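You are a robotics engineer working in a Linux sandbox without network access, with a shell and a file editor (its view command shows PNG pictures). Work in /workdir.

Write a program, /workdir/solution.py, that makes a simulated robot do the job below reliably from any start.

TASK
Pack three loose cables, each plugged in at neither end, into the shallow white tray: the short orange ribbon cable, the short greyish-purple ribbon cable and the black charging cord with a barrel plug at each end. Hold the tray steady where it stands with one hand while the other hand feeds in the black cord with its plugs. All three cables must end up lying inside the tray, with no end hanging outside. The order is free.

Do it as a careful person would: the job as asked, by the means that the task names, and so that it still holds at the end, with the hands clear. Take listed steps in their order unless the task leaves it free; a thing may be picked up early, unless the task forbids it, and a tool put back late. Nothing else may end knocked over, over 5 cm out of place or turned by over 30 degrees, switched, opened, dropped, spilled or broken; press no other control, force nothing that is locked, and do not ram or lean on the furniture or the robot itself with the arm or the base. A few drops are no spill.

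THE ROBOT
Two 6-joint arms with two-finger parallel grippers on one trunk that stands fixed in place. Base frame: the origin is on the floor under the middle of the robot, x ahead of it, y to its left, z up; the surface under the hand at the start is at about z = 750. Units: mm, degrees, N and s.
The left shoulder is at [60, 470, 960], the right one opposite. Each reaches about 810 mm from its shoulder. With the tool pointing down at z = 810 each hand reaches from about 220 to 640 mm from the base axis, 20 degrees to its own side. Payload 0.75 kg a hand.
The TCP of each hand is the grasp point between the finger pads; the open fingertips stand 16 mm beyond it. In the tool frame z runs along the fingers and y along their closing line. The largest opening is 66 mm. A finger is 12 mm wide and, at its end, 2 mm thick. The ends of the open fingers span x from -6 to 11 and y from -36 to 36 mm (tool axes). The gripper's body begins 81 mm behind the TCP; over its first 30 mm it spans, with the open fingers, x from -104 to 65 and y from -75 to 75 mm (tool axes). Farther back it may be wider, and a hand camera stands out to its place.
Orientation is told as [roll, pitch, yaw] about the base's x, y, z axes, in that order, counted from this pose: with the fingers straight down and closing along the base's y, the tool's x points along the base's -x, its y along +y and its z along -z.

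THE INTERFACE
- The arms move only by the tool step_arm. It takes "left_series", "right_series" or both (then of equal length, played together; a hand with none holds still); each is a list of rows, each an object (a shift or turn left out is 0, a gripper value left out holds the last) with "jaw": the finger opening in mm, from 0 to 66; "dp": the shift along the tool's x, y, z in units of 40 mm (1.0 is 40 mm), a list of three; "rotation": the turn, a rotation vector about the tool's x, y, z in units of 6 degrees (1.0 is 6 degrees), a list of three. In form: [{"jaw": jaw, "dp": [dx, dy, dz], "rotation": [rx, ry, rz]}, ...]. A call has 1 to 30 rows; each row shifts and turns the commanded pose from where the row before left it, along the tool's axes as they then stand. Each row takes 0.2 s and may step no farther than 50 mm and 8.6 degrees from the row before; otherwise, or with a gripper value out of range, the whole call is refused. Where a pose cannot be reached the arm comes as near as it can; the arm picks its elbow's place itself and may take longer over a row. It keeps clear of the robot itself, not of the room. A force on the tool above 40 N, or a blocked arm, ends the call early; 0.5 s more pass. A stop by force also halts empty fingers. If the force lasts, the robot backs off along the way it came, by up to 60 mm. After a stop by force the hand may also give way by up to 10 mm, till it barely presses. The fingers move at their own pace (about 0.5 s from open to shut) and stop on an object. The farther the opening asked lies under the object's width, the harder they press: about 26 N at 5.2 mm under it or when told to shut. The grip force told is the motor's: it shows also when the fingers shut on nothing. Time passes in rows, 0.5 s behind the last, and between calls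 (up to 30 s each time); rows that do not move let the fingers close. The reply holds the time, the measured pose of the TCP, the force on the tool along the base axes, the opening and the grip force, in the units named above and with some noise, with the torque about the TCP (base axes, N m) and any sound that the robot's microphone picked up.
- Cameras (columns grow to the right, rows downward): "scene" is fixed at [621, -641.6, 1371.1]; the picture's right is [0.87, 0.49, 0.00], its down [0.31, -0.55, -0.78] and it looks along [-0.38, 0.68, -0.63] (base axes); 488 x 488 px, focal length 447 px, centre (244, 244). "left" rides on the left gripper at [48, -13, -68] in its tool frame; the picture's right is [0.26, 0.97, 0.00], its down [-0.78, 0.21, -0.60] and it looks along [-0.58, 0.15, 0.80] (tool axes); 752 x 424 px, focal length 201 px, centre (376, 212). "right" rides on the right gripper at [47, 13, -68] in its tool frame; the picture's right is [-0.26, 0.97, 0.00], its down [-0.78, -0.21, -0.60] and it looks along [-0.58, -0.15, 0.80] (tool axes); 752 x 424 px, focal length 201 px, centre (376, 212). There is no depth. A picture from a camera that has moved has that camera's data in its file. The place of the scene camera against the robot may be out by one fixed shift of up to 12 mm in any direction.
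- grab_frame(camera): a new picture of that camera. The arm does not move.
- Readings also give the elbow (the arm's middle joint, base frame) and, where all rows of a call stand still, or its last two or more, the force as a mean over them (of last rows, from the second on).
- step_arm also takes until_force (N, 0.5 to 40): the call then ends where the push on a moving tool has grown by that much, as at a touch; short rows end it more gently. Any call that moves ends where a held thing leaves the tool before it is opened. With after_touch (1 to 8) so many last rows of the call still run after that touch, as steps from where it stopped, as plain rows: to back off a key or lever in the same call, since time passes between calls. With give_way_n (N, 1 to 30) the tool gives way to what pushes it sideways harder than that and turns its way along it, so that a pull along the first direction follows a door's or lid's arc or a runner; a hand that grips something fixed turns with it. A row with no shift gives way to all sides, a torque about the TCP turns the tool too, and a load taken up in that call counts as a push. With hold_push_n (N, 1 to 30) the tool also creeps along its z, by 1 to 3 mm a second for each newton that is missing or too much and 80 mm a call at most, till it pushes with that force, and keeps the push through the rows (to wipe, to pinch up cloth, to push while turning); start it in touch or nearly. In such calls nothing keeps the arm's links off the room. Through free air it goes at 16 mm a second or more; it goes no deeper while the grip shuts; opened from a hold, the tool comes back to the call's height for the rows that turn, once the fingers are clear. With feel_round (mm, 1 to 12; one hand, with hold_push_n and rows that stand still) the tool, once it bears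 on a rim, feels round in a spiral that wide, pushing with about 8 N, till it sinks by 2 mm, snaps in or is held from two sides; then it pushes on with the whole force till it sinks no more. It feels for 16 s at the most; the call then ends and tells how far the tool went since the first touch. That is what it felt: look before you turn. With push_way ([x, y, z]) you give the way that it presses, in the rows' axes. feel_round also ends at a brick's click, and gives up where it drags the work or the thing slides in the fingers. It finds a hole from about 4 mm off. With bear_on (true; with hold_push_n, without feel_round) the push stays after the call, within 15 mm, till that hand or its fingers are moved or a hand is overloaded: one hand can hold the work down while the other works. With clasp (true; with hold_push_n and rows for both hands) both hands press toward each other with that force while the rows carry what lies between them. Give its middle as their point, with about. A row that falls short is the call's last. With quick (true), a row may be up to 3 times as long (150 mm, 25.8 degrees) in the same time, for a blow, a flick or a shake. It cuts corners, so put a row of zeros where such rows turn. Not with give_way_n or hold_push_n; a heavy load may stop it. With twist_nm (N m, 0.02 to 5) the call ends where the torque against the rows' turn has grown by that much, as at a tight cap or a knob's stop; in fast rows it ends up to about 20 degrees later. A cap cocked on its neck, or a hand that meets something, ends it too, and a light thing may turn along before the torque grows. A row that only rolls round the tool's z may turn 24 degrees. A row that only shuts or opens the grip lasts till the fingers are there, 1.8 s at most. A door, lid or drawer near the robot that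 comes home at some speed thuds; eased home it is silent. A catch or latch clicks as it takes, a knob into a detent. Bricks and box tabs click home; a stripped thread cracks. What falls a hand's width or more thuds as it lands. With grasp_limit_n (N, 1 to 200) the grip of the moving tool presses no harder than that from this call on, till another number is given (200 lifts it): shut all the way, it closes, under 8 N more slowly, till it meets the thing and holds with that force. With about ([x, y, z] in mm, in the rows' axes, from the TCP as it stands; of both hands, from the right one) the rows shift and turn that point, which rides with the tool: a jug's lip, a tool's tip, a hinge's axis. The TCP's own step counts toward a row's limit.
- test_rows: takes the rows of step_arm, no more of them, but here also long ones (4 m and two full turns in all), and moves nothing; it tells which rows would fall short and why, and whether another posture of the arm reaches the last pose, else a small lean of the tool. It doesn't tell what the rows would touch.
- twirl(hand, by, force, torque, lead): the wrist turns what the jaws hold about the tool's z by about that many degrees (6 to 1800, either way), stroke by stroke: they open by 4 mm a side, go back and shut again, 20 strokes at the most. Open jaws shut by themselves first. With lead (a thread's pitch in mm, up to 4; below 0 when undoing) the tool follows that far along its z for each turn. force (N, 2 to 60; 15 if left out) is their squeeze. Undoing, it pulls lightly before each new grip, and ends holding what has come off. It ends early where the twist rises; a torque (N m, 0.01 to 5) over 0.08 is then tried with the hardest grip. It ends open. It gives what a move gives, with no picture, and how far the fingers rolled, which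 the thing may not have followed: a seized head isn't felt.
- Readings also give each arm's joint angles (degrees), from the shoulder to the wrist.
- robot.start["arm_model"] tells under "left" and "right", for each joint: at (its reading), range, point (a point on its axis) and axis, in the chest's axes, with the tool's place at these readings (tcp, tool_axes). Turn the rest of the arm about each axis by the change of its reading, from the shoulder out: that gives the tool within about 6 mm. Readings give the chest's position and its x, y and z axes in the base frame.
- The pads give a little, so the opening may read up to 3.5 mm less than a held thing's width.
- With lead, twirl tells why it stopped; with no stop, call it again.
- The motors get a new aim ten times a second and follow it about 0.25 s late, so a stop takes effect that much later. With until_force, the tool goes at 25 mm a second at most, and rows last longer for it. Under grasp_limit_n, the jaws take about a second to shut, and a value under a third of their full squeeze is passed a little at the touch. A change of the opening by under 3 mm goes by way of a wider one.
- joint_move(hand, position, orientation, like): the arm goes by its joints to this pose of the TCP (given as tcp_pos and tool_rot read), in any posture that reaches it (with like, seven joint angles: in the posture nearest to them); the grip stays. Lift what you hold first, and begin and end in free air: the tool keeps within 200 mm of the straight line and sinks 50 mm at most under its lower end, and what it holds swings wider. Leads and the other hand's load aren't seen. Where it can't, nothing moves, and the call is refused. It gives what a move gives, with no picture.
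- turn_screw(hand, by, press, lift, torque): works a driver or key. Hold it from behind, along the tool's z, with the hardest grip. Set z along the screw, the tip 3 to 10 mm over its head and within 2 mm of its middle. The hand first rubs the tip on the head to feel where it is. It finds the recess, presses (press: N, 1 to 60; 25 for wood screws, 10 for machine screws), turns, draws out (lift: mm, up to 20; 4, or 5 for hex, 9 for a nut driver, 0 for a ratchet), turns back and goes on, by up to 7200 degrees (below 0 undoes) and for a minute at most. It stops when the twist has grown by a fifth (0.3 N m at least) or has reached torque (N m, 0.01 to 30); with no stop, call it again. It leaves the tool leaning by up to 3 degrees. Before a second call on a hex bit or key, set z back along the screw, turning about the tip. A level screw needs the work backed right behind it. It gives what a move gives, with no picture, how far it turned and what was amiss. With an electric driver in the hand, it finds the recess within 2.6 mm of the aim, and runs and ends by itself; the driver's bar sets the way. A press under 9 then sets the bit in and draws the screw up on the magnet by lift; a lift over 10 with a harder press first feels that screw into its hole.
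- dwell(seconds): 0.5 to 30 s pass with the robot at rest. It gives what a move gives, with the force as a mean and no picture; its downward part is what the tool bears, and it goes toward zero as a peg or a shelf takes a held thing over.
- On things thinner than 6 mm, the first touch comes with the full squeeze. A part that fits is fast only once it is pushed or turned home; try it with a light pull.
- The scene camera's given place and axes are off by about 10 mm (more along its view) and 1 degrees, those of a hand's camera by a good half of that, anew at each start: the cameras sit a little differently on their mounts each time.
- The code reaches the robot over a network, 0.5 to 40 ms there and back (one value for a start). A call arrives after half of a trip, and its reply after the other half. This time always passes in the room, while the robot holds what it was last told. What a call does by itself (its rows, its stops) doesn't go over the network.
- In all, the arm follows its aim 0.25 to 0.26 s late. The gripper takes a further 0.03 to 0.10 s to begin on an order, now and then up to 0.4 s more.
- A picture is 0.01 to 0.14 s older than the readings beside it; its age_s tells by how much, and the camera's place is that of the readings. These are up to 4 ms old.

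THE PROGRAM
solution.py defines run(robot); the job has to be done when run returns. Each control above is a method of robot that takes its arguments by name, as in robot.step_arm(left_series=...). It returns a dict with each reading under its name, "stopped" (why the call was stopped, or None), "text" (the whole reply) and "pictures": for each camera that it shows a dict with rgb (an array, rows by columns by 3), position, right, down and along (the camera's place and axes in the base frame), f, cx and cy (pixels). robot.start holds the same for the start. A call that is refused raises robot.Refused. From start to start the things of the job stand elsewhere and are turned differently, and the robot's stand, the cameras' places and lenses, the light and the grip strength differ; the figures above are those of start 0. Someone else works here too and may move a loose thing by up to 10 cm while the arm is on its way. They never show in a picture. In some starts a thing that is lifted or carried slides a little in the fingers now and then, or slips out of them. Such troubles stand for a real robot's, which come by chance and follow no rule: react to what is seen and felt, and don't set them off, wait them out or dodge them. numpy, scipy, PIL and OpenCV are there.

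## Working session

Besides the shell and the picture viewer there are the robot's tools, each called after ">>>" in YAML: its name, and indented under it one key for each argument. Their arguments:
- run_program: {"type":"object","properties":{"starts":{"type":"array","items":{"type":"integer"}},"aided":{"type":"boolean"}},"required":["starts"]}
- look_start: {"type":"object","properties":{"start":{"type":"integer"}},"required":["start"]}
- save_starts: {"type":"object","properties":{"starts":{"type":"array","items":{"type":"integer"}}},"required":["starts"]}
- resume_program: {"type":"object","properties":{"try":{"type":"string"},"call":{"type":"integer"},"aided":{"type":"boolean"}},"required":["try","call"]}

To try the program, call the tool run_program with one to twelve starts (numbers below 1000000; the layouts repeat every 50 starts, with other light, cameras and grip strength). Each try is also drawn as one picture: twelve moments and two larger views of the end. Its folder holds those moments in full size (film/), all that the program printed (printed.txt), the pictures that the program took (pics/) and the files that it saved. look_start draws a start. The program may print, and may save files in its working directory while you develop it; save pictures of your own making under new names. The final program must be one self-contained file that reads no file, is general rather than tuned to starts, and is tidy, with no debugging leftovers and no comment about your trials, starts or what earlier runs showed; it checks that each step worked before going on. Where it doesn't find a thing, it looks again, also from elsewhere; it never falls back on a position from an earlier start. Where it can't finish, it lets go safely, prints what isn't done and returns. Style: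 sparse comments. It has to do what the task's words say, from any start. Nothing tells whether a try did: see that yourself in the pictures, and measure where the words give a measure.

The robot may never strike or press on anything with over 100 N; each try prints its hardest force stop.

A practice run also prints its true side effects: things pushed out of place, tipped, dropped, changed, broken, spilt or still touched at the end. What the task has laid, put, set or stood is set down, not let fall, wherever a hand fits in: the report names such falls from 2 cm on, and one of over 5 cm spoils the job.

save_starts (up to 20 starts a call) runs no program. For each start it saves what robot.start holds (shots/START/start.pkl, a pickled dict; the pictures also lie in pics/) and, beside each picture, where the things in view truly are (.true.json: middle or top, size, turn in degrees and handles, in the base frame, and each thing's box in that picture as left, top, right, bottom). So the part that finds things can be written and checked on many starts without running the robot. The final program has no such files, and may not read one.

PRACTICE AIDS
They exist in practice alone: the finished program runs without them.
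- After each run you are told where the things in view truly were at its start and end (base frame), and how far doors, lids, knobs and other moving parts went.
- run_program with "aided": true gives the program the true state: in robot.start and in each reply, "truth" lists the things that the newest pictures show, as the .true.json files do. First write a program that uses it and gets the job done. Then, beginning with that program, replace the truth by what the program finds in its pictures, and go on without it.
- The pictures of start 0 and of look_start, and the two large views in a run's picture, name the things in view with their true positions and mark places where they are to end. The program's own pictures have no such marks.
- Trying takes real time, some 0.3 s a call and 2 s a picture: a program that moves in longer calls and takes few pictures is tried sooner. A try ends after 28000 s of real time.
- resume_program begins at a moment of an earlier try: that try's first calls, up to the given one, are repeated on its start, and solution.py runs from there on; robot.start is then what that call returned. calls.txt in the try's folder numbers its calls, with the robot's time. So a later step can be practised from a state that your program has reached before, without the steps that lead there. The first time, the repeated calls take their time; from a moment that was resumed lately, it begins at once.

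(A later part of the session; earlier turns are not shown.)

```bash
cd /workdir; cat src/40_rig.py src/45_look.py src/50_find.py
```

```text
def leaning(lean, yaw):
    """Tool axes for a yaw, with the hand's body leaning toward lean (degrees along x and y)."""
    lean, yaw = np.asarray(lean, float), np.asarray(yaw, float)
    tilt = np.radians(np.stack([-lean[..., 1], lean[..., 0], 0 * lean[..., 0]], -1))
    spin = np.radians(yaw)[..., None] * UP
    return (turn(tilt.reshape(-1, 3)).reshape(tilt.shape + (3,))
            @ turn(spin.reshape(-1, 3)).reshape(spin.shape + (3,)) @ DOWN)


def hovering(p, R):
    """The point back along the fingers from which they come down to p."""
    return p - R[..., 2] * np.maximum(35, (TABLE + 55 - p[2]) / -R[..., 2, 2:])


def withdrawn(p, R):
    """The point to which the fingers are drawn up from p."""
    back = unit(UP - R[..., 2])
    return p + back * np.maximum(40, (TABLE + 72 - p[2]) / back[..., 2:])


LEANS = np.array([(x, y) for x in range(-49, 50, 7) for y in range(-49, 50, 7) if np.hypot(x, y) < 52], float)


class Rig:
    """Both arms: planning clear postures, moving and looking."""

    def __init__(self, robot):
        self.robot = robot
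        self.arms = [Arm(robot.start, hand) for hand in HANDS]
        self.left, self.right = self.arms
        self.random = np.random.default_rng(0)

    def other(self, arm):
        return self.right if arm is self.left else self.left

    def snap(self, arm):
        picture = self.robot.grab_frame(camera=arm.hand)['pictures'][arm.hand]
        return View(picture, arm, self.other(arm))

    def send(self, rows, **options):
        """Plays rows {arm: [...]} in as few calls as may be."""
        count = max(len(r) for r in rows.values())
        rows = {arm: r + [STILL] * (count - len(r)) for arm, r in rows.items()}
        for i in range(0, count, 30):
            reply = self.robot.step_arm(**{arm.hand + '_series': r[i:i + 30] for arm, r in rows.items()}, **options)
            for arm in self.arms:
                arm.read(reply)
            if reply['stopped']:
                for arm in rows:
                    arm.resync()
                raise Trouble(reply['stopped'])

    def rows_along(self, arm, path, speed):
        """Eased rows through joint postures, leading each joint by its friction."""
        path = np.vstack([arm.aim + arm.offset, path])
        cost = [0.0]
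        for a, b in zip(path[:-1], path[1:]):
            poses = [arm.forward(a + t * (b - a))[:2] for t in np.linspace(0, 1, 4)]
            cost.append(1e-6 + sum(max(norm(p - o) / speed, np.degrees(norm(turn_of(O.T @ R))) / min(6.0, speed / 2.5))
                                   for (o, O), (p, R) in zip(poses[:-1], poses[1:])))
        cost = np.cumsum(cost)
        n = int(np.ceil(cost[-1])) + 2
        weights = np.minimum(np.arange(1, n + 1), np.arange(n, 0, -1)).clip(max=3)
        while cost[-1] * weights.max() / weights.sum() > 1.02:
            n += 1
            weights = np.minimum(np.arange(1, n + 1), np.arange(n, 0, -1)).clip(max=3)
        times = cost[-1] * np.cumsum(weights) / weights.sum()
        rows, arm.run = [], np.zeros(6)
        for q in np.stack([np.interp(times, cost, c) for c in path.T], -1) - arm.offset:
            step = q - arm.aim
            arm.run = np.where(step * arm.run >= 0, arm.run + step, step)
            low, high = arm.lags(q)
            push = np.where(np.abs(arm.run) > 0.01, np.where(step > 0, high, low),
                            np.clip(arm.push + 4 * step, low, high))
            rows += arm.rows_to(q, push)
        return rows

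    def play(self, paths, speed=28.0, jaw=None, wait=0, free=True):
        rows = {arm: self.rows_along(arm, path, speed) + [STILL] * wait for arm, path in paths.items()}
        if jaw is not None:
            for r in rows.values():
                r[0]['jaw'] = float(jaw)
        self.send(rows)
        for arm in paths if free else ():
            arm.learn_lag()

    def settle(self, arm, within=2.2):
        """Nudges the joints that keep the fingertips from where they were sent."""
        for _ in range(3):
            if norm(arm.pose()[0] - arm.goal()[0]) < within:
                break
            error = arm.aim - arm.q
            off = norm(arm.forward(arm.q)[2][:3].T) * np.abs(error) > 1.2
            low, high = arm.lags(arm.aim)
            arm.bias = np.clip(arm.bias + 0.8 * error * off, -0.05, 0.05)
            push = np.where(off, 0.6 * np.where(error > 0, high, low) + 0.4 * arm.push, arm.push)
            self.send({arm: arm.rows_to(arm.aim, push) + [STILL]})
        if norm(arm.pose()[0] - arm.goal()[0]) > 9:
            raise Trouble('the %s hand does not get to its place' % arm.hand)

    def jaws(self, arm, width, wait=2, **options):
        self.send({arm: [{'jaw': float(width)}] + [STILL] * wait}, **options)

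    def joints(self, arm, p, R):
        q = arm.solve(p, R)
        q = None if np.isnan(q).any() else arm.inverse(p, R, q)
        if q is None:
            raise Trouble('a pose is out of reach')
        return q

    def line(self, arm, p, R=None):
        """Postures along the straight line from the present aim."""
        p0, R0 = arm.goal()
        spin = np.zeros(3) if R is None else turn_of(R0.T @ R)
        q, path = arm.aim + arm.offset, []
        for t in np.linspace(0, 1, int(norm(p - p0) / 12) + 2)[1:]:
            q = arm.inverse(p0 + t * (p - p0), R0 @ turn(t * spin), q)
            if q is None:
                raise Trouble('a line leaves the reach')
            path.append(q.clip(*(arm.limits + [0.04, -0.04]).T))
        return path

    def slide(self, arm, p, R=None, speed=12.0, **options):
        self.play({arm: self.line(arm, p, R)}, speed, **options)

    def obstacle(self, arm, q=None):
        """The balls of the other arm."""
        other = self.other(arm)
        q = other.q + other.offset if q is None else q
        hand, forearm = balls_at(*other.forward(q)[:2], other.width), forearm_balls(other, q)
        return np.vstack([hand[0], forearm[0]]), np.r_[hand[1], forearm[1]]

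    def awkwardness(self, arm, p, R, jaw, obstacle=None):
        """Cost of poses by joint limits and nearness to the plate, the table and the other arm."""
        q = arm.solve(p, R)
        centres, radii = balls_at(p, R, jaw)
        body = radii > 14
        gap = np.minimum(slab_gap(centres, radii) - 6, (centres[..., body, 2] - radii[body]).min(-1) - TABLE + 6)
        others, sizes = self.obstacle(arm) if obstacle is None else obstacle
        near = cKDTree(centres.reshape(-1, 3)[::3]).query(others, distance_upper_bound=170)[0] < 170
        if near.any():
            gap = np.minimum(gap, gap_between((centres, radii), (others[near], sizes[near])) - 8)
        return q, arm.strain(q) + np.where(gap < 0, np.inf, 2 * np.maximum(0, 1 - gap / 22) ** 2)

    def plan(self, arm, points, yaws, jaw, tray, ends=(1.0, 0.5)):
        """The easiest postures through fingertip points and yaws, leaning as needed: cost and leans."""
        points, yaws = np.asarray(points, float), np.asarray(yaws, float)
        obstacle = self.obstacle(arm)
        change = norm(LEANS[:, None] - LEANS)
        change = np.where(change < 15, (change / 20) ** 2, np.inf)
        total, back, before = None, [], None
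        for i, (p, yaw) in enumerate(zip(points, yaws)):
            R = leaning(LEANS, np.full(len(LEANS), yaw))
            q, cost = self.awkwardness(arm, p, R, jaw, obstacle)
            gap = tray.finger_gap(p, R, jaw if i in (0, len(points) - 1) else 5)
            cost = cost + np.where(gap < 0.5, np.inf, 2 * np.maximum(0, 1 - gap / 6) ** 2)
            weight = ends[0] if i == 0 else ends[1] if i == len(points) - 1 else 0.15
            across = np.abs(LEANS @ way(yaw + 90)[:2])
            cost = cost + weight * ((norm(LEANS) / 35) ** 2 + (across / (18 if i else 11)) ** 2)
            if i == len(points) - 1:
                cost = cost + 0.3 * self.awkwardness(arm, withdrawn(p, R), R, jaw, obstacle)[1].clip(max=15)
            if i == 0:
                total = cost + 0.3 * self.awkwardness(arm, hovering(p, R), R, jaw, obstacle)[1]
            else:
                jump = np.nan_to_num(np.abs(q[:, None] - before).max(-1), nan=9.0) > 1.2
                steps = total[None] + np.where(jump, np.inf, change)
                back.append(steps.argmin(1))
                total = steps.min(1) + cost
            before = q
            if np.isinf(total.min()):
                return np.inf, None
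        picks = [total.argmin()]
        for b in back[::-1]:
            picks.append(b[picks[-1]])
        return total.min(), LEANS[picks[::-1]]

    def is_clear(self, arm, path, floor):
        obstacle, start = self.obstacle(arm), arm.aim + arm.offset
        for a, b in zip([start] + path[:-1], path):
            for t in np.linspace(0, 1, int(np.abs(b - a).max() / 0.06) + 2)[1:]:
                q = a + t * (b - a)
                p, R = arm.forward(q)[:2]
                hand = balls_at(p, R, arm.width)
                if (p[2] < floor or slab_gap(*hand) < 3 or gap_between(hand, obstacle) < 4
                        or gap_between(forearm_balls(arm, q), obstacle) < 4):
                    return False
        return True

    def way_to(self, arm, q):
        """Postures through free air to q, by a detour if the direct way isn't clear; None if there is none."""
        start = arm.aim + arm.offset
        (p0, R0), (p1, R1) = arm.goal(), arm.forward(q)[:2]
        floor = min(p0[2], p1[2], TABLE + 60) - 4
        aside = np.array([0, arm.side, 0])
        middle = np.array([330, 0, 0])
        for shift in (None, 50 * UP, 40 * UP + 70 * aside, 90 * UP + 140 * aside, 130 * UP + 220 * aside):
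            path = [q]
            if shift is not None:
                vias = [arm.inverse(p + shift + (middle - p) * [norm(shift) / 400, 0, 0], R, s)
                        for p, R, s in ((p0, R0, start), (p1, R1, q))]
                path = [v for v in vias if v is not None and np.isfinite(arm.strain(v))] + path
            if self.is_clear(arm, path, floor):
                return path
        return None

    def travel(self, arm, q, jaw=None, speed=32.0, wait=0):
        path = self.way_to(arm, q)
        if path is None:
            raise Trouble('no clear way for the %s hand' % arm.hand)
        arm.bias = np.zeros(6)
        self.play({arm: path}, speed, jaw, wait)

    def park(self, arm):
        q = self.joints(arm, np.array([340, arm.side * 330 + 50, 930.0]), rpy(0, 0, -arm.side * 20))
        if np.abs(q - arm.aim - arm.offset).max() > 0.02:
            self.travel(arm, q)

    def descend(self, arm, z, push):
        """Lowers the fingertips to z, or till they stall with about this force beyond the friction; tells which."""
        for _ in range(16):
            before = arm.pose()[0][2]
            if before < z + 0.9:
                break
            if arm.force[2] > 16 + push:
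                return True
            self.slide(arm, arm.goal()[0] - UP * min(before - z + 0.7, 2.5), speed=4, free=False)
            now = arm.pose()[0][2]
            if arm.force[2] > (5.5 if before - now < 0.5 else 10) + push or arm.goal()[0][2] < now - 9 - push:
                return True
        return False

    def sink(self, arm, z):
        """Lowers the fingertips to z or to a touch, where the push is taken off so that they can open and shut."""
        if self.descend(arm, z, 1):
            self.send({arm: arm.rows_to(arm.q, 0.8 * arm.push)})

    def let_go(self, arm, opening=JAW):
        """Opens the hand and draws it up clear."""
        for attempt in range(3):
            try:
                if arm.width < opening - 2:
                    self.jaws(arm, opening, wait=1)
                p, R = arm.goal()
                p[2] = max(p[2], arm.pose()[0][2])
                self.slide(arm, p + 16 * unit(5 * UP - R[:, 2]), speed=7)
                self.slide(arm, withdrawn(p, R), speed=16)
                return
            except Trouble:
                if attempt == 2:
                    raise

    def is_empty(self, arm):
        """Rises clear of tall loops and shuts the fingers to feel whether one has come along."""
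        p, R = arm.goal()
        with suppress(Trouble):
            path = self.line(arm, p + 22 * unit(UP - R[:, 2]))
            if self.is_clear(arm, path, TABLE):
                self.play({arm: path}, 16.0)
        self.jaws(arm, 0, wait=1, grasp_limit_n=15)
        return arm.width < 1.4


SURVEY = np.array([(380, 330, 960, 0, 0, 0), (330, 290, 835, 12, -12, -25), (300, 320, 950, 0, 0, -125),
                   (430, 250, 900, -15, 0, 20), (420, 110, 970, -18, 12, 55), (300, 110, 830, 0, 0, 30),
                   (290, 80, 930, 0, 10, -95), (400, 140, 845, 0, 0, -55)], float)


def survey(rig):
    """Looks at the table from many postures with both hands and calibrates the arms on it."""
    views = []
    for attempt in range(3):
        for i in range(len(SURVEY)):
            goals = {}
            for arm, pose in zip(rig.arms, (SURVEY[i], SURVEY[i - 4])):
                x, y, z, lean_x, lean_y, yaw = pose + attempt * np.array([-12, 10, 12, 0, 0, 12])
                s = arm.side
                goals[arm] = rig.joints(arm, np.array([x, s * y + 30, z]), leaning((lean_x, s * lean_y), s * yaw))
            if not views:
                for arm, q in goals.items():
                    rig.travel(arm, q, jaw=0)
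            else:
                rig.play({arm: [q] for arm, q in goals.items()}, 36.0, wait=1)
            views += [rig.snap(arm) for arm in rig.arms]
        if calibrate(views[-24:], rig.arms) < 1.3:
            for view in views:
                view.place(view.arm.offset, view.arm.mount)
            return views
    raise Trouble('the hand cameras could not be calibrated')


def in_sight(eyes, points, centres, radii):
    """Whether the lines from eyes to points pass all balls."""
    rays = points - eyes[:, None]
    to = np.broadcast_to(centres - eyes[:, None], (len(eyes),) + centres.shape[-2:])
    along = np.clip(unit(rays) @ np.swapaxes(to, 1, 2), 0, norm(rays)[..., None])
    return ((to ** 2).sum(-1)[:, None] - along ** 2 > radii ** 2).all(-1)


def outlooks(rig, arm, target, points, distances):
    """Postures that aim the camera at the target: joints, cost, eyes and which points each one sees."""
    place, axes = arm.camera
    ray = unit(axes @ [0, -0.6, 1])
    level = Rotation.align_vectors([-UP], [ray])[0].as_matrix()
    slopes = [(0, 0)] + [t * way(a + t)[:2] for t, n in ((13, 6), (25, 12), (37, 12)) for a in np.arange(n) * 360 / n]
    rolls = np.arange(0, 360, 20) + rig.random.uniform(0, 20)
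    R = (leaning(np.repeat(slopes, len(rolls), 0), np.tile(rolls, len(slopes))) @ DOWN) @ level
    eyes = np.vstack([target - d * R @ ray for d in distances])
    R = np.vstack([R] * len(distances))
    p = eyes - R @ place
    obstacle = rig.obstacle(arm)
    q, cost = rig.awkwardness(arm, p, R, 0, (obstacle[0], obstacle[1] + 6))
    good = np.isfinite(cost) & (p[:, 2] > TABLE + 55)
    q, cost, eyes, p, R = q[good], cost[good], eyes[good], p[good], R[good]
    c = (points - eyes[:, None]) @ (R @ axes)
    seen = (np.abs(c[..., 0]) < 1.5 * c[..., 2]) & (np.abs(c[..., 1]) < 1.02 * c[..., 2])
    fingers, radii = balls_at(p, R, 0)
    seen &= in_sight(eyes, points, fingers[:, -10:], 0.85 * radii[-10:]) & in_sight(eyes, points, *obstacle)
    return q, cost, eyes, seen


def ring(centre, radius, height=8):
    spokes = np.vstack([way(np.arange(0, 360, 30)), 0.5 * way(np.arange(0, 360, 60))])
    return at_height(centre, TABLE + height) + radius * spokes


def watch(rig, arm, points, least):
    """Pictures of these points from eyes that are spread so as to tell heights."""
    middle = at_height((points.min(0) + points.max(0)) / 2, TABLE + 10)
    farthest = at_height(points[norm(points - middle).argmax()], TABLE + 10) - middle
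    count = max(least, min(int(norm(farthest) / 75 + 2.9), 6))
    targets = [middle] if count < 5 else [middle, middle + 0.55 * farthest, middle - 0.55 * farthest]
    q, cost, eyes, seen = map(np.concatenate, zip(*[outlooks(rig, arm, t, points, (195, 250)) for t in targets]))
    rays = eyes[:, None] - points
    slope = (rays[..., :2] / rays[..., 2:]) @ way(np.arange(0, 180, 45))[:, :2].T
    weight = (seen * (235 * rays[..., 2] / norm(rays) ** 2).clip(max=1) ** 3)[..., None]
    terms = np.stack([weight + 0 * slope, weight * slope, weight * slope ** 2])
    known = np.ones(terms.shape[2:]) * np.array([0.1, 0, 0.01])[:, None, None]
    views = []
    for _ in range(count + 8):
        if len(views) == count or not np.isfinite(cost).any():
            break
        a, b, c = known[:, None] + terms
        worth = np.log(a * (a * c - b * b)).mean((1, 2))
        i = np.argmax(worth - 0.3 * cost - 0.12 * np.abs(q - arm.aim).max(1))
        cost[i] = np.inf
        if rig.way_to(arm, q[i]) is not None:
            rig.travel(arm, q[i], jaw=0, speed=36.0, wait=1)
            views.append(rig.snap(arm))
            known += terms[:, i]
            cost += 2 * np.maximum(0, 1 - norm(unit(eyes - middle) - unit(eyes[i] - middle)) / 0.3)
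    if not views:
        raise Trouble('the %s hand finds no place to look from' % arm.hand)
    align(views)
    return views


class Tray:
    HALF = np.array([75.0, 55.0])
    WALL = 2.5
    ROUND = 8.0
    RIM = TABLE + 20

    def __init__(self, x, y, yaw):
        self.centre, self.yaw = np.array([x, y, TABLE]), yaw
        self.axes = way(yaw + np.array([0, 90]))

    def local(self, points):
        return (np.asarray(points)[..., :2] - self.centre[:2]) @ self.axes[:, :2].T

    def world(self, local, z=TABLE):
        return self.centre + np.asarray(local) @ self.axes + (z - TABLE) * UP

    def outside(self, points):
        """Signed distance from the outer outline."""
        d = np.abs(self.local(points)) - (self.HALF - self.ROUND)
        return norm(np.maximum(d, 0)) + np.minimum(d.max(-1), 0) - self.ROUND

    def finger_gap(self, p, R, jaw):
        """How far fingers at these poses keep from the walls, all inside or all outside."""
        points = p + finger_edges(jaw) @ np.swapaxes(R, -1, -2)
        depth, above = self.outside(points), points[..., 2] - self.RIM
        return np.maximum(np.maximum(depth, above).min(-1), np.maximum(-depth - self.WALL, above).min(-1))

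    def sides(self, grow, z):
        """Points along the four straight sides, moved out by grow."""
        t = np.linspace(-0.85, 0.85, 24)[:, None]
        return np.vstack([self.world(s * (self.HALF + grow) * n + t * self.HALF * n[::-1], z)
                          for n in np.eye(2) for s in (-1, 1)])


def sharpness(view, points):
    """How well a view resolves the table at these points."""
    rays = view.eye - points
    return np.minimum(1.0, (280 * rays[..., 2] / (rays ** 2).sum(-1)).clip(0) ** 3)


def fuse(views, images, grid, z, tray=None):
    """Weighted sum of the views' images on a level, the sum of the weights and that of their squares."""
    points = grid.points(z)
    coarse = cv2.resize(points, None, fx=0.2, fy=0.2, interpolation=cv2.INTER_AREA)
    walls = tray is not None and z < Tray.RIM
    depth = tray.outside(points) if walls else None
    total, weight, squares = np.zeros((3,) + points.shape[:2], np.float32)
    for view, image in zip(views, images):
        flat = view.flatten(image, grid, z)
        seen = np.isfinite(flat)
        if walls:
            at_rim = tray.outside(points + (view.eye - points) * (Tray.RIM - z) / (view.eye[2] - z))
            seen &= np.where(depth < -1, at_rim < -Tray.WALL - 0.5, at_rim > 0.5)
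        w = cv2.resize(sharpness(view, coarse).astype(np.float32), grid.size) * seen
        total += w * np.nan_to_num(flat)
        weight += w
        squares += w * w
    return total, weight, squares


def greyness(view):
    top = view.rgb.max(2)
    colour = (top - view.rgb.min(2)) / (top + 1)
    return np.clip((0.33 - colour) / 0.14, 0, 1) * np.clip((top - 35) / 30, 0, 1)


def find_tray(views, low=(170, -350), high=(640, 520)):
    """A grey rectangle of the tray's size amid colour, then its rim's exact place."""
    grid = Grid(low, high, 3.0)
    total, weight, _ = fuse(views, [v.masked(greyness(v)) for v in views], grid, TABLE + 10)
    grey = (total - 0.5 * weight) / (weight + 0.03)
    patch = Grid((-120, -120), (123, 123), 3.0).points(0)
    best = (0.6, None)
    for yaw in range(0, 180, 4):
        depth = Tray(0, 0, yaw).outside(patch)
        edge, ring = (depth < -3) & (depth > -30), (depth > 5) & (depth < 22)
        kernel = (0.7 * edge / edge.sum() + 0.3 * (depth < 0) / (depth < 0).sum() - ring / ring.sum())
        fit = cv2.filter2D(grey, -1, kernel.astype(np.float32), borderType=cv2.BORDER_CONSTANT)
        _, top, _, cell = cv2.minMaxLoc(fit)
        if top > best[0]:
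            best = (top, Tray(*grid.world(cell), yaw))
    return None if best[1] is None else fit_rim(views, best[1])


def fit_rim(views, tray):
    """Moves the tray's outline onto the bright line of its rim; None if that doesn't show."""
    views = sorted(views, key=lambda v: -sharpness(v, tray.centre))[:8]
    images = [v.masked(cv2.GaussianBlur(np.log(v.rgb.min(2) + 12), (0, 0), 0.6)) for v in views]
    for reach in (7, 4, 3):
        shifts = np.arange(-reach - 3, reach + 3.01, 0.25)
        points = np.array([tray.sides(s - Tray.WALL / 2, Tray.RIM) for s in shifts])
        weights = np.array([sharpness(v, points[0]) for v in views])[:, None]
        profiles = np.array([v.sample(image, points) for v, image in zip(views, images)])
        ridge = 2 * profiles[:, 12:-12] - profiles[:, :-24] - profiles[:, 24:]
        weights = weights * np.isfinite(ridge).all(1, keepdims=True)
        ridge = (np.nan_to_num(ridge).clip(-1, 1) * weights).sum(0) / (weights.sum(0) + 0.1)
        ridge = ridge.reshape(len(ridge), 16, 6).mean(2)
        moves, strength = shifts[12:-12][ridge.argmax(0)], ridge.max(0).clip(0, 0.4)
        middles = [tray.sides(g - Tray.WALL / 2, Tray.RIM).reshape(16, 6, 3).mean(1) for g in (0, 1)]
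        rim = middles[0] + moves[:, None] * (middles[1] - middles[0])
        start = np.r_[tray.centre[:2], tray.yaw]
        fit = least_squares(lambda x: np.r_[(Tray(*x).outside(rim) + Tray.WALL / 2) * strength / 0.4,
                                            0.02 * (x - start)], start, loss='cauchy', f_scale=0.7)
        tray = Tray(*fit.x)
    on_rim = (np.abs(tray.outside(rim) + Tray.WALL / 2) < 1.5) & (strength > 0.12)
    return tray if on_rim.sum() >= 8 and on_rim.reshape(2, 8).sum(1).min() >= 2 else None
```

```bash
cd /workdir; cat src/55_trace.py src/58_scene.py src/60_carry.py src/65_hold.py
```

```text
def usual(image, where, otherwise):
    return np.median(image[where]) if where.any() else otherwise


def darkness(view):
    """Black lines, allowing for how they fade with distance, and black plugs; the tray's shadow is brown."""
    top = cv2.GaussianBlur(view.rgb.max(2), (0, 0), 0.6)
    close, wide = (cv2.morphologyEx(top, cv2.MORPH_CLOSE, disc(r)) for r in (4, 8))
    around = np.minimum(close, cv2.medianBlur(top.astype(np.uint8), 13) + 4.0)
    line = (around - top) / np.maximum(around - 22, 45) / np.clip(165 * view.nearness(), 0.45, 0.78)
    dark = np.maximum((line - 0.35) / 0.55, (0.42 - (top + 4) / (wide + 4)) / 0.18).clip(0, 1)
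    r, _, b = np.moveaxis(cv2.GaussianBlur(np.log(view.rgb + 4), (0, 0), 0.6), -1, 0)
    brown = (r - b) / usual(r - b, (r - b > 0.35) & view.free, 0.7)
    return dark * np.where(view.by_tray, np.clip((0.8 - brown) / 0.25, 0, 1), 1)


def orangeness(view):
    """Thin things that are redder than the wood or the tray."""
    r, g, b = np.moveaxis(cv2.GaussianBlur(np.log(view.rgb + 12), (0, 0), 1.0), -1, 0)
    red = r - g
    wood = usual(red, (r - b > 0.4) & view.free, 0.3)
    least = np.where(view.on_tray, usual(red, view.on_tray, 0) + 0.08, wood - 0.03)
    ground = np.maximum(cv2.morphologyEx(red, cv2.MORPH_OPEN, disc(9)), least)
    return np.clip((red - ground - 0.05) / 0.2, 0, 1) * np.clip((r - np.log(55)) / 0.4, 0, 1)


def purpleness(view):
    """Thin bluish-grey things, darker than their ground but not black; they stand out less on grey than on wood."""
    r, g, b = np.moveaxis(cv2.GaussianBlur(np.log(view.rgb + 12), (0, 0), 1.0), -1, 0)
    ground = cv2.morphologyEx(b - r, cv2.MORPH_OPEN, disc(7))
    ground = np.where(view.on_tray, np.maximum(ground, usual(b - r, view.on_tray, 0) - 0.02), ground)
    warmth = (-ground).clip(0, 0.8)
    blue = (b - r - ground) / (0.11 + 0.55 * warmth)
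    dim_red, dim_blue = (cv2.morphologyEx(c, cv2.MORPH_CLOSE, disc(7)) - c for c in (r, b))
    return (np.clip((blue - 0.2) / 0.8, 0, 1) * np.clip((0.35 - (g - r)) / 0.15, 0, 1)
            * np.clip(dim_red / 0.25, 0, 1) * np.clip((0.8 - 0.7 * warmth - dim_blue) / 0.15, 0, 1))


def woodiness(view):
    r, g, b = np.moveaxis(view.rgb, -1, 0)
    return ((r > g) & (r > 1.12 * b) & (r > 40)).astype(np.float32)


def matness(view):
    r, g, _ = np.moveaxis(view.rgb, -1, 0)
    return ((g > 1.5 * r) & (g > 50)).astype(np.float32)


def grounds(views, grid, tray):
    """Where the table shows wood, with the tray on it, and where it shows a mat."""
    masks = []
    for kind in (woodiness, matness):
        total, weight = fuse(views, [v.masked(kind(v)) for v in views], grid, TABLE, tray)[:2]
        masks.append(total > 0.6 * weight + 1e-6)
    return masks[0] | (tray.outside(grid.points(0)) < 5), masks[1]


def plain(mask, grid):
    """A ground without its edges, the thin things on it filled in."""
    return cv2.erode(cv2.dilate(mask.astype(np.uint8), disc(int(15 / grid.step))), disc(int(21 / grid.step))) > 0


class Field:
    """How well all views agree on a kind of thing, at each place above plain ground."""
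    UNSEEN = 0.15

    def __init__(self, views, kind, low, high, tray, step, upright):
        self.views, self.grid, self.rise, self.upright = views, Grid(low, high, step), 2 * step, upright
        for view in views:
            view.outline(tray)
        images = [v.masked(np.sqrt(kind(v))) for v in views]
        self.levels = np.arange(TABLE + 1.5, TABLE + (72 if upright else 81 / step), self.rise)
        total, self.weight, squares = np.moveaxis([fuse(views, images, self.grid, z, tray) for z in self.levels], 1, 0)
        value = ((total + 0.05 * self.UNSEEN ** 0.5) / (self.weight + 0.05)) ** 2
        witnesses = self.weight ** 2 / (squares + 1e-9)
        value = np.minimum(value, np.maximum(0.32 + 1.5 * (witnesses - (2.4 if upright else 1)), 0.1))
        wood, mat = grounds(views, self.grid, tray)
        heights = self.levels[:, None, None]
        over_plain = np.where(heights < TABLE + 7, plain(wood, self.grid) | plain(mat, self.grid),
                              plain(wood | mat, self.grid))
        self.depth = tray.outside(self.grid.points(0))
        wall = (np.abs(self.depth + Tray.WALL / 2) < 2.5) & (heights < Tray.RIM)
        afloat = heights - TABLE - (60 if upright else 10 + 26 * np.clip(1.2 - self.depth / 75, 0, 1))
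        value = value * np.clip(1 - afloat / 25, 0, 1)
        self.value = np.where(over_plain & ~wall, value, np.minimum(value, self.UNSEEN))

    def at(self, points):
        cells = self.grid.cells(points)
        levels = (points[..., 2] - self.levels[0]) / self.rise
        return ndimage.map_coordinates(self.value, [levels, cells[..., 1], cells[..., 0]], order=1)


STRIDE = 4.0


def extend(field, path, cable, level):
    """The best smooth continuation of a path along the field's ridge, by beam search."""
    swerves = np.array(list(product(np.linspace(-1, 1, 7), (-1, -0.5, 0, 0.5, 1) if field.upright else (-0.5, 0, 0.5))))
    prices = 0.25 * (swerves ** 2).sum(1)
    aside, aloft = np.radians(cable.bend * swerves).T
    turns = np.c_[np.cos(aloft) * np.cos(aside), np.cos(aloft) * np.sin(aside), np.sin(aloft)]
    paths, scores = path[None], np.zeros(1)
    best = (0.0, path)
    while paths.shape[1] * STRIDE < 1.1 * cable.length and scores[0] > best[0] - 2.5:
        last = unit((paths[:, -1] - paths[:, -2]) * [1, 1, 0.9])
        side = way(heading(last) + 90)
        steps = turns @ np.stack([last, side, np.cross(last, side)], 1)
        ends = paths[:, -1:] + STRIDE * steps
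        sunk = (TABLE - 1 - ends[..., 2]).clip(0)
        ends[..., 2] = ends[..., 2].clip(TABLE + 2, field.levels[-1])
        found = field.at(ends) - level - 0.0015 * (ends[..., 2] - TABLE)
        totals = scores[:, None] + found - prices - sunk - (0.08 if field.upright else 0.4) * steps[..., 2] ** 2
        rows, columns = np.unravel_index(np.argsort(-totals, None)[:700], totals.shape)
        ends, totals, found = ends[rows, columns], totals[rows, columns], found[rows, columns]
        if paths.shape[1] > 4:
            apart = paths[rows, :-3] - ends[:, None]
            sight = unit(sum(sharpness(v, ends[0]) * unit(v.eye - ends[0]) for v in field.views))
            nearest = norm(apart - 0.93 * (apart @ sight)[..., None] * sight).min(1)
            totals = totals - (np.maximum(found, 0) + 0.1) * np.clip((5.0 - nearest) / 1.5, 0, 1)
        order = np.argsort(-totals)
        keys = np.c_[np.round(ends / [1.5, 1.5, 2.5]), np.round(heading(ends - paths[rows, -1]) / 20)][order]
        keep = order[np.sort(np.unique(keys, axis=0, return_index=True)[1])][:120]
        paths, scores = np.concatenate([paths[rows[keep]], ends[keep, None]], 1), totals[keep]
        if scores[0] > best[0]:
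            best = (scores[0], paths[0])
    return best


def traces(field, cable, level=0.25, count=4, where=True):
    """Cables in the field as (score, points), the best first."""
    flat, levels = (field.value * where).max(0), (field.value * where).argmax(0)
    seeds = cv2.GaussianBlur(flat * field.weight.min(0).clip(0, 1), (0, 0), 1.0) * (flat > level + 0.1)
    places, rays = field.grid.points(0), way(np.arange(0, 180, 10))
    found = []
    for _ in range(count):
        row, column = np.unravel_index(seeds.argmax(), seeds.shape)
        if seeds[row, column] <= 0:
            break
        seed = at_height(places[row, column], field.levels[levels[row, column]])
        along = rays[field.at(seed + np.arange(-10, 11, 2)[:, None, None] * rays).sum(0).argmax()]
        path = extend(field, np.array([seed - STRIDE * along, seed]), cable, level)[1]
        path = extend(field, path[::-1], cable, level)[1]
        found.append(((field.at(path) - level).sum(), path))
        near = cKDTree(path[:, :2]).query(places[..., :2], distance_upper_bound=12)[0]
        seeds = seeds * np.isinf(near)
    return sorted(found, key=lambda f: -f[0])


def bridged(field, pieces, longest, level):
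    """The first piece, joined to another across a gap where something covers the cable, if that makes sense."""
    first = pieces[0]
    best = ((field.at(first) - level).sum() + 3, first)
    apart = [p for p in pieces[1:] if len(p) > 8 and np.median(cKDTree(first).query(p)[0]) > 10]
    for a, b in ((first[::s], p[::t]) for p in apart for s in (1, -1) for t in (1, -1)):
        before, after = np.cumsum(field.at(a) - level), np.cumsum(field.at(b[::-1]) - level)[::-1]
        for i, j in product(range(max(3, len(a) - 18), len(a)), range(min(18, len(b) - 3))):
            gap = b[j] - a[i]
            bends = wrap(heading(np.array([a[i] - a[i - 3], b[j + 3] - b[j]])) - heading(gap))
            score = before[i] + after[j] - 0.05 * norm(gap) - ((bends / 35) ** 2).sum()
            if score > best[0] and norm(gap) < 55 and (i + len(b) - j) * STRIDE + norm(gap) < longest:
                best = (score, resample(np.vstack([a[:i + 1], b[j:]]), STRIDE))
    return best[1]


class Cable:
    """A cable's look, its full and its least visible length, and its sharpest bend in a stride."""

    def __init__(self, name, kind, length, least, bend):
        self.name, self.kind, self.length, self.least, self.bend = name, kind, length, least, bend
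        self.points, self.sure = None, None


def with_ends(points, reach):
    """The points, carried on straight and level beyond both ends."""
    t = np.arange(STRIDE, reach + 1, STRIDE)[:, None]
    k = min(3, len(points) - 1)
    first, last = (p[0] + t * way(heading(p[0] - p[k])) for p in (points, points[::-1]))
    return np.vstack([first[::-1], points, last])


def about(points, margin):
    """A few points that cover these and a margin round them."""
    picks = points[np.linspace(0, len(points) - 1, 7).astype(int)]
    return np.vstack([at_height(p, TABLE + 8) + margin * way(np.arange(4) * 90.0 + 25 * i)
                      for i, p in enumerate(picks)])


def unsure_ends(points, views, region):
    """The places just beyond a trace's ends that lie off the region or don't show well in two views."""
    ends = with_ends(points, 20)[[0, -1]]
    shares = np.array([np.nan_to_num(v.sample(v.free.astype(np.float32), ends + 5 * UP)) * sharpness(v, ends)
                       for v in views] + [(0, 0)])
    off = ((ends < region.min(0) - 55) | (ends > region.max(0) + 55))[:, :2].any(1)
    return ends[off | (np.sort(shares, 0)[-2] < 0.07)]


def is_at_fingertips(cable, views):
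    counts = []
    for view in views:
        column, row = view.project(view.tool[0]).astype(int)
        counts.append((view.masked(cable.kind(view))[row - 45:row + 25, column - 50:column + 50] > 0.5).sum())
    return np.median(counts) > 120


def is_beyond_doubt(cable, views, points):
    """Which points show the cable in every view of them, those being three or more and well apart."""
    values = np.array([v.sample(v.masked(cv2.dilate(cable.kind(v), disc(2))), points) for v in views])
    seen = np.isfinite(values) & np.array([sharpness(v, points) > 0.3 for v in views])
    rays = unit(np.array([v.eye - points for v in views]))
    spread = (norm(rays[:, None] - rays) * (seen[:, None] & seen)).max((0, 1))
    return (seen.sum(0) >= 3) & (spread > 0.5) & (np.where(seen, values, 1).min(0) > 0.3)


def runs_of(marks):
    labels, count = ndimage.label(ndimage.binary_closing(np.pad(marks, 2), [1, 1, 1])[2:-2])
    return [np.flatnonzero(labels == k + 1) for k in range(count)]


class Scene:
    """What is known of the tray and the cables, and the looking that renews it."""

    def __init__(self, rig):
        self.rig = rig
        self.cord = Cable('the black cord', darkness, 430, 390, 32)
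        self.orange = Cable('the orange ribbon', orangeness, 140, 90, 40)
        self.purple = Cable('the purple ribbon', purpleness, 140, 70, 40)
        self.cables = [self.cord, self.orange, self.purple]
        self.ground = Grid((120, -700), (680, 900), 4.0)
        self.tray, self.wood = None, None
        self.holding = False

    def take_stock(self, views):
        self.tray = find_tray(views)
        for y in (150, 350, -100):
            self.tray = self.tray or find_tray(self.look(ring((350, y), 150)))
        if self.tray is None:
            raise Trouble('the tray is not in sight')
        wood = plain(grounds(views, self.ground, self.tray)[0], self.ground)
        inward, outward = ndimage.distance_transform_edt(wood), ndimage.distance_transform_edt(~wood)
        self.wood = self.ground.step * (inward - outward) + 6
        rough = [self.trace(cable, views, np.array([(230, -480, 0), (580, 520, 0)]), 2.0) for cable in self.cables]
        for cable, (points, whole) in zip(self.cables, rough):
            if not whole or points[:, 2].max() > TABLE + 22:
                self.find(cable, points)

    def room_at(self, points):
        """How far points lie within the bare part of the table."""
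        cells = self.ground.cells(points)
        return ndimage.map_coordinates(self.wood, [cells[..., 1], cells[..., 0]], order=1, cval=-99)

    def look(self, points, least=3):
        rig = self.rig
        arm = rig.left if self.holding or points[:, 1].mean() > -10 else rig.right
        if not self.holding:
            rig.park(rig.other(arm))
        return watch(rig, arm, points, least)

    def see_tray(self, also=np.zeros((0, 3)), least=4):
        views = []
        for radius in (100, 200, 260):
            views += self.look(np.vstack([ring(self.tray.centre, radius), also]), least)
            tray = fit_rim(views, self.tray) or find_tray(views)
            if tray:
                self.tray = tray
                return views
        raise Trouble('the tray is not in sight')

    def field(self, cable, views, region, step=1.5, upright=False):
        return Field(views, cable.kind, region.min(0) - 60, region.max(0) + 60, self.tray, step, upright)

    def trace(self, cable, views, region, step=1.5, share=1.0, level=0.25):
        """The likeliest piece of a cable, and whether it was noted: as lying in the tray, or as seen from end to end.

        On the bare table, a share of its least length will do. The orange ribbon may stand up in a loop.
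        """
        pieces = []
        for upright in (False, True) if cable is self.orange else (False,):
            field = self.field(cable, views, region, step, upright)
            found = [p for score, p in traces(field, cable, level)
                     if score > 12 * level and self.room_at(p).max() > -70]
            if not found:
                continue
            points = bridged(field, found, 1.1 * cable.length, level)
            length, least = len(points) * STRIDE, cable.least * (share if np.median(self.room_at(points)) > 0 else 1)
            whole = length >= least and (share < 0.6 or not len(unsure_ends(points, views, region)))
            packed = self.tray.outside(points).max() < -2 and length > 0.35 * cable.least
            pieces.append((whole or packed, points, field.at(points)))
            if packed or length >= cable.least:
                break
        noted, points, sure = max(pieces, key=lambda piece: (piece[0], len(piece[1])), default=(False, None, None))
        if noted:
            cable.points, cable.sure = points, sure
        return points, noted

    def find(self, cable, *guesses):
        """Looks for a cable near each of these sets of points, then farther off, then all over the table."""
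        places = [about(near, margin) for margin in (25, 120) for near in guesses if near is not None]
        places += [ring((340, y), 150) for y in (150, -130, 400, -400, 680)[:5 if cable is self.cord else 4]]
        for region in places:
            views = self.see_tray() if self.tray.outside(region).max() < 25 else self.look(region, 5)
            for share in (1.0, 0.8, 0.55):
                points, whole = self.trace(cable, views, region, share=share)
                if whole:
                    return
                if cable is not self.cord and is_at_fingertips(cable, views):
                    raise Stuck('%s hangs on the fingers' % cable.name)
                if points is None or len(points) * STRIDE < 0.3 * cable.least or share < 0.6:
                    break
                radius = np.clip(0.5 * (cable.length - len(points) * STRIDE), 55, 130)
                ends = unsure_ends(points, views, region)
                rings = [ring(end, radius) for end in (ends if len(ends) else points[[0, -1]])]
                for place in rings if np.ptp(rings, axis=0).max() > 130 else [np.vstack(rings)]:
                    views += self.look(place)
                region = np.vstack([region] + rings)
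        raise Trouble('%s is not in sight' % cable.name)

    def is_in(self, cable):
        return self.tray.outside(cable.points).max() < -2

    def others(self, cable):
        return np.vstack([with_ends(c.points, 8 if c is self.cord else 20) for c in self.cables if c is not cable])

    def is_unchanged(self, view, cable=None, points=None):
        """Whether one picture agrees with where the tray, and these points of a cable, were last seen."""
        top = view.rgb.max(2)
        coloured = view.masked((top - view.rgb.min(2) > 0.36 * top) & (top > 55))
        for side in self.tray.sides(-9, Tray.RIM).reshape(4, -1, 3):
            found = view.sample(coloured, side)
            found = found[np.isfinite(found) & (sharpness(view, side) > 0.02)]
            if len(found) > 12 and found.mean() > 0.7:
                return False
        if cable is None:
            return True
        view.outline(self.tray)
        found = view.sample(view.masked(cv2.dilate(cable.kind(view), disc(7))), points)
        found = found[np.isfinite(found)]
        return len(found) < 4 or found.mean() > 0.3

    def stray(self, views, region):
        """The longest run of a cable that is outside the tray or on its rim."""
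        for cable in self.cables:
            field, strays = self.field(cable, views, region), []
            for _, points in traces(field, cable, count=5, where=field.depth > -3):
                depth, sure = self.tray.outside(points), field.at(points)
                loose = len(points) * STRIDE > 0.3 * cable.length and np.median(self.room_at(points)) > 5
                if depth.min() <= 2 or loose:
                    strays += [((sure[run] - 0.33).clip(0).sum(), Stray(cable, points, sure, run[0], run[-1]))
                               for run in runs_of(depth > -3)]
            score, stray = max(strays, key=lambda s: s[0], default=(0, None))
            if score > 0.9:
                return stray
        return None

    def standing_loop(self, views, ceiling):
        """The longest run of the cord or of the springy orange ribbon that stands above the ceiling."""
        for cable in (self.cord, self.orange):
            field, loops = self.field(cable, views, ring(self.tray.centre, 50), upright=True), []
            for _, points in traces(field, cable, count=5, where=(field.levels > ceiling)[:, None, None]):
                sure = field.at(points)
                beyond_doubt = is_beyond_doubt(cable, views, points)
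                loops += [(beyond_doubt[run].sum() - 0.3 * len(run), Stray(cable, points, sure, run[0], run[-1]))
                          for run in runs_of(points[:, 2] > ceiling)]
            score, loop = max(loops, key=lambda s: s[0], default=(0, None))
            if score > 5:
                return loop
        return None


class Stray(namedtuple('Stray', 'cable points sure first last')):
    @property
    def run(self):
        return self.points[self.first:self.last + 1]


def glide(marks):
    """Points and headings in small steps through marks of (point, heading)."""
    marks = np.array([np.r_[p, h] for p, h in marks])
    steps = [marks[:1]]
    for a, b in zip(marks[:-1], marks[1:]):
        n = int(max(norm(b[:3] - a[:3]) / 22, abs(b[3] - a[3]) / 18)) + 1
        steps.append(a + np.linspace(0, 1, n + 1)[1:, None] * (b - a))
    steps = np.vstack(steps)
    return steps[:, :3], steps[:, 3]


class Carry:
    """A way to pinch a cable at the first mark and take it along the others."""

    def __init__(self, rig, arm, tray, marks):
        self.rig, self.arm = rig, arm
        self.points, headings = glide(marks)
        plans = [rig.plan(arm, self.points, headings + flip, JAW, tray) + (headings + flip,) for flip in (0, 180)]
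        self.cost, self.leans, self.yaws = min(plans, key=lambda plan: plan[0])

    def pose(self, i):
        """The fingertips' pose, raised by as much as a leaning finger's corner dips."""
        R = leaning(self.leans[i], self.yaws[i])
        return self.points[i] + UP * max(3 * R[2, 0], -8 * R[2, 0]), R

    def hover(self, jaw):
        p, R = self.pose(0)
        self.rig.travel(self.arm, self.rig.joints(self.arm, hovering(p, R), R), jaw=jaw, wait=1)

    def approach(self):
        rig, arm = self.rig, self.arm
        p, R = self.pose(0)
        rig.slide(arm, p - 14 * R[:, 2])
        rig.settle(arm)
        rig.slide(arm, p - 2.5 * R[:, 2], speed=5, free=False)
        rig.sink(arm, p[2])

    def pinch(self, least):
        self.rig.jaws(self.arm, 0, wait=1, grasp_limit_n=15)
        if not least <= self.arm.width < 12:
            raise Trouble('the fingers have missed their grip')

    def take(self, steps):
        self.arm.bias = np.zeros(6)
        path = [self.rig.joints(self.arm, *self.pose(i)) for i in steps]
        self.rig.play({self.arm: path}, 14.0, free=False)


def easiest(options, make, tries=10, enough=4.0):
    """The best carry among options of (cost, ...), trying the cheapest first."""
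    best, total = None, np.inf
    options = sorted(options, key=lambda option: option[0])
    for i, option in enumerate(options[:6 * tries]):
        if option[0] >= total or (best is not None and (i >= tries or best.cost < enough)):
            break
        carry = make(*option[1:])
        if option[0] + carry.cost < total:
            best, total = carry, option[0] + carry.cost
    return best


def hold_poses(tray):
    """Poses that hold the rim, as (cost, point, axes, pinches): a pinch along a wall, or fingers laid across it."""
    poses = []
    for normal in np.vstack([np.eye(2), -np.eye(2)]):
        along = np.array([-normal[1], normal[0]])
        half, out = abs(along @ tray.HALF), tray.yaw + heading(normal)
        for t in np.linspace(-half + 28, half - 28, int(half / 14)):
            place = tray.world(normal * (tray.HALF - tray.WALL / 2) + t * along, tray.RIM)
            for tilt in range(-55, 56, 5):
                for yaw in (out + 90, out - 90):
                    R = leaning(tilt * way(out + 90)[:2], yaw)
                    poses.append((0.0, place - UP * (9 - max(3 * R[2, 0], -8 * R[2, 0])), R, True))
        for t in (-half + 14, -half + 30, 0, half - 30, half - 14):
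            place = tray.world(normal * tray.HALF + t * along, tray.RIM)
            for swing in range(-45, 46, 15):
                for tilt in (42, 48, 54):
                    R = leaning(tilt * way(out + swing)[:2], out + swing + 180)
                    R = R if R[2, 0] < 0 else R * [-1, -1, 1]
                    if t * swing >= 0:
                        poses.append((2.0 + (swing / 60) ** 2, place - R @ [11.5, 0, -12], R, False))
        corner = tray.world((normal + along) * (tray.HALF - 0.3 * tray.ROUND), tray.RIM)
        for swing in range(-15, 106, 15):
            for tilt in (48, 54, 58):
                R = leaning(tilt * way(out + swing)[:2], out + swing + 180)
                R = R if R[2, 0] < 0 else R * [-1, -1, 1]
                poses.append((2.5 + ((swing - 45) / 60) ** 2, corner - R @ [10, 0, -7], R, False))
    return poses


def best_holds(rig, tray, cable, doubt):
    """Hold poses for the right hand, in the order of the room that they leave the left hand and a loose cable."""
    poses = hold_poses(tray)
    base, p, R, pinches = map(np.array, zip(*poses))
    q, cost = rig.awkwardness(rig.right, p, R, 10, (np.full((1, 3), 9e3), np.zeros(1)))
    wrists = p[:, None] - R[:, None, :, 2] * np.array([0, 50, 100])[:, None]
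    near = cKDTree(cable[:, :2]).query(wrists[..., :2])[0].min(1)
    cost = base + 0.7 * cost + 6 * np.maximum(0, 1 - near / 80) + [doubt(point) for point in p]
    ring = tray.world([(0, 0), (0, 0), (35, 18), (35, -18), (-35, 18), (-35, -18)], TABLE + 8)
    leans, yaws = LEANS[::5], np.arange(0, 360, 60)
    turns = leaning(np.tile(leans, (len(yaws), 1)), np.repeat(yaws, len(leans)))
    points, turns = np.repeat(ring, len(turns), 0), np.tile(turns, (len(ring), 1, 1))
    holds = []
    for i in np.argsort(cost):
        if np.isinf(cost[i]) or (holds and cost[i] > min(h[0] for h in holds)):
            break
        room = rig.awkwardness(rig.left, points, turns, 12, rig.obstacle(rig.left, q[i]))[1]
        room = (room.reshape(-1, len(leans)) + (norm(leans) / 35) ** 2).min(1).clip(max=6).mean()
        holds.append((cost[i] + room, p[i], R[i], pinches[i]))
    return [h[1:] for h in sorted(holds, key=lambda h: h[0])]
```

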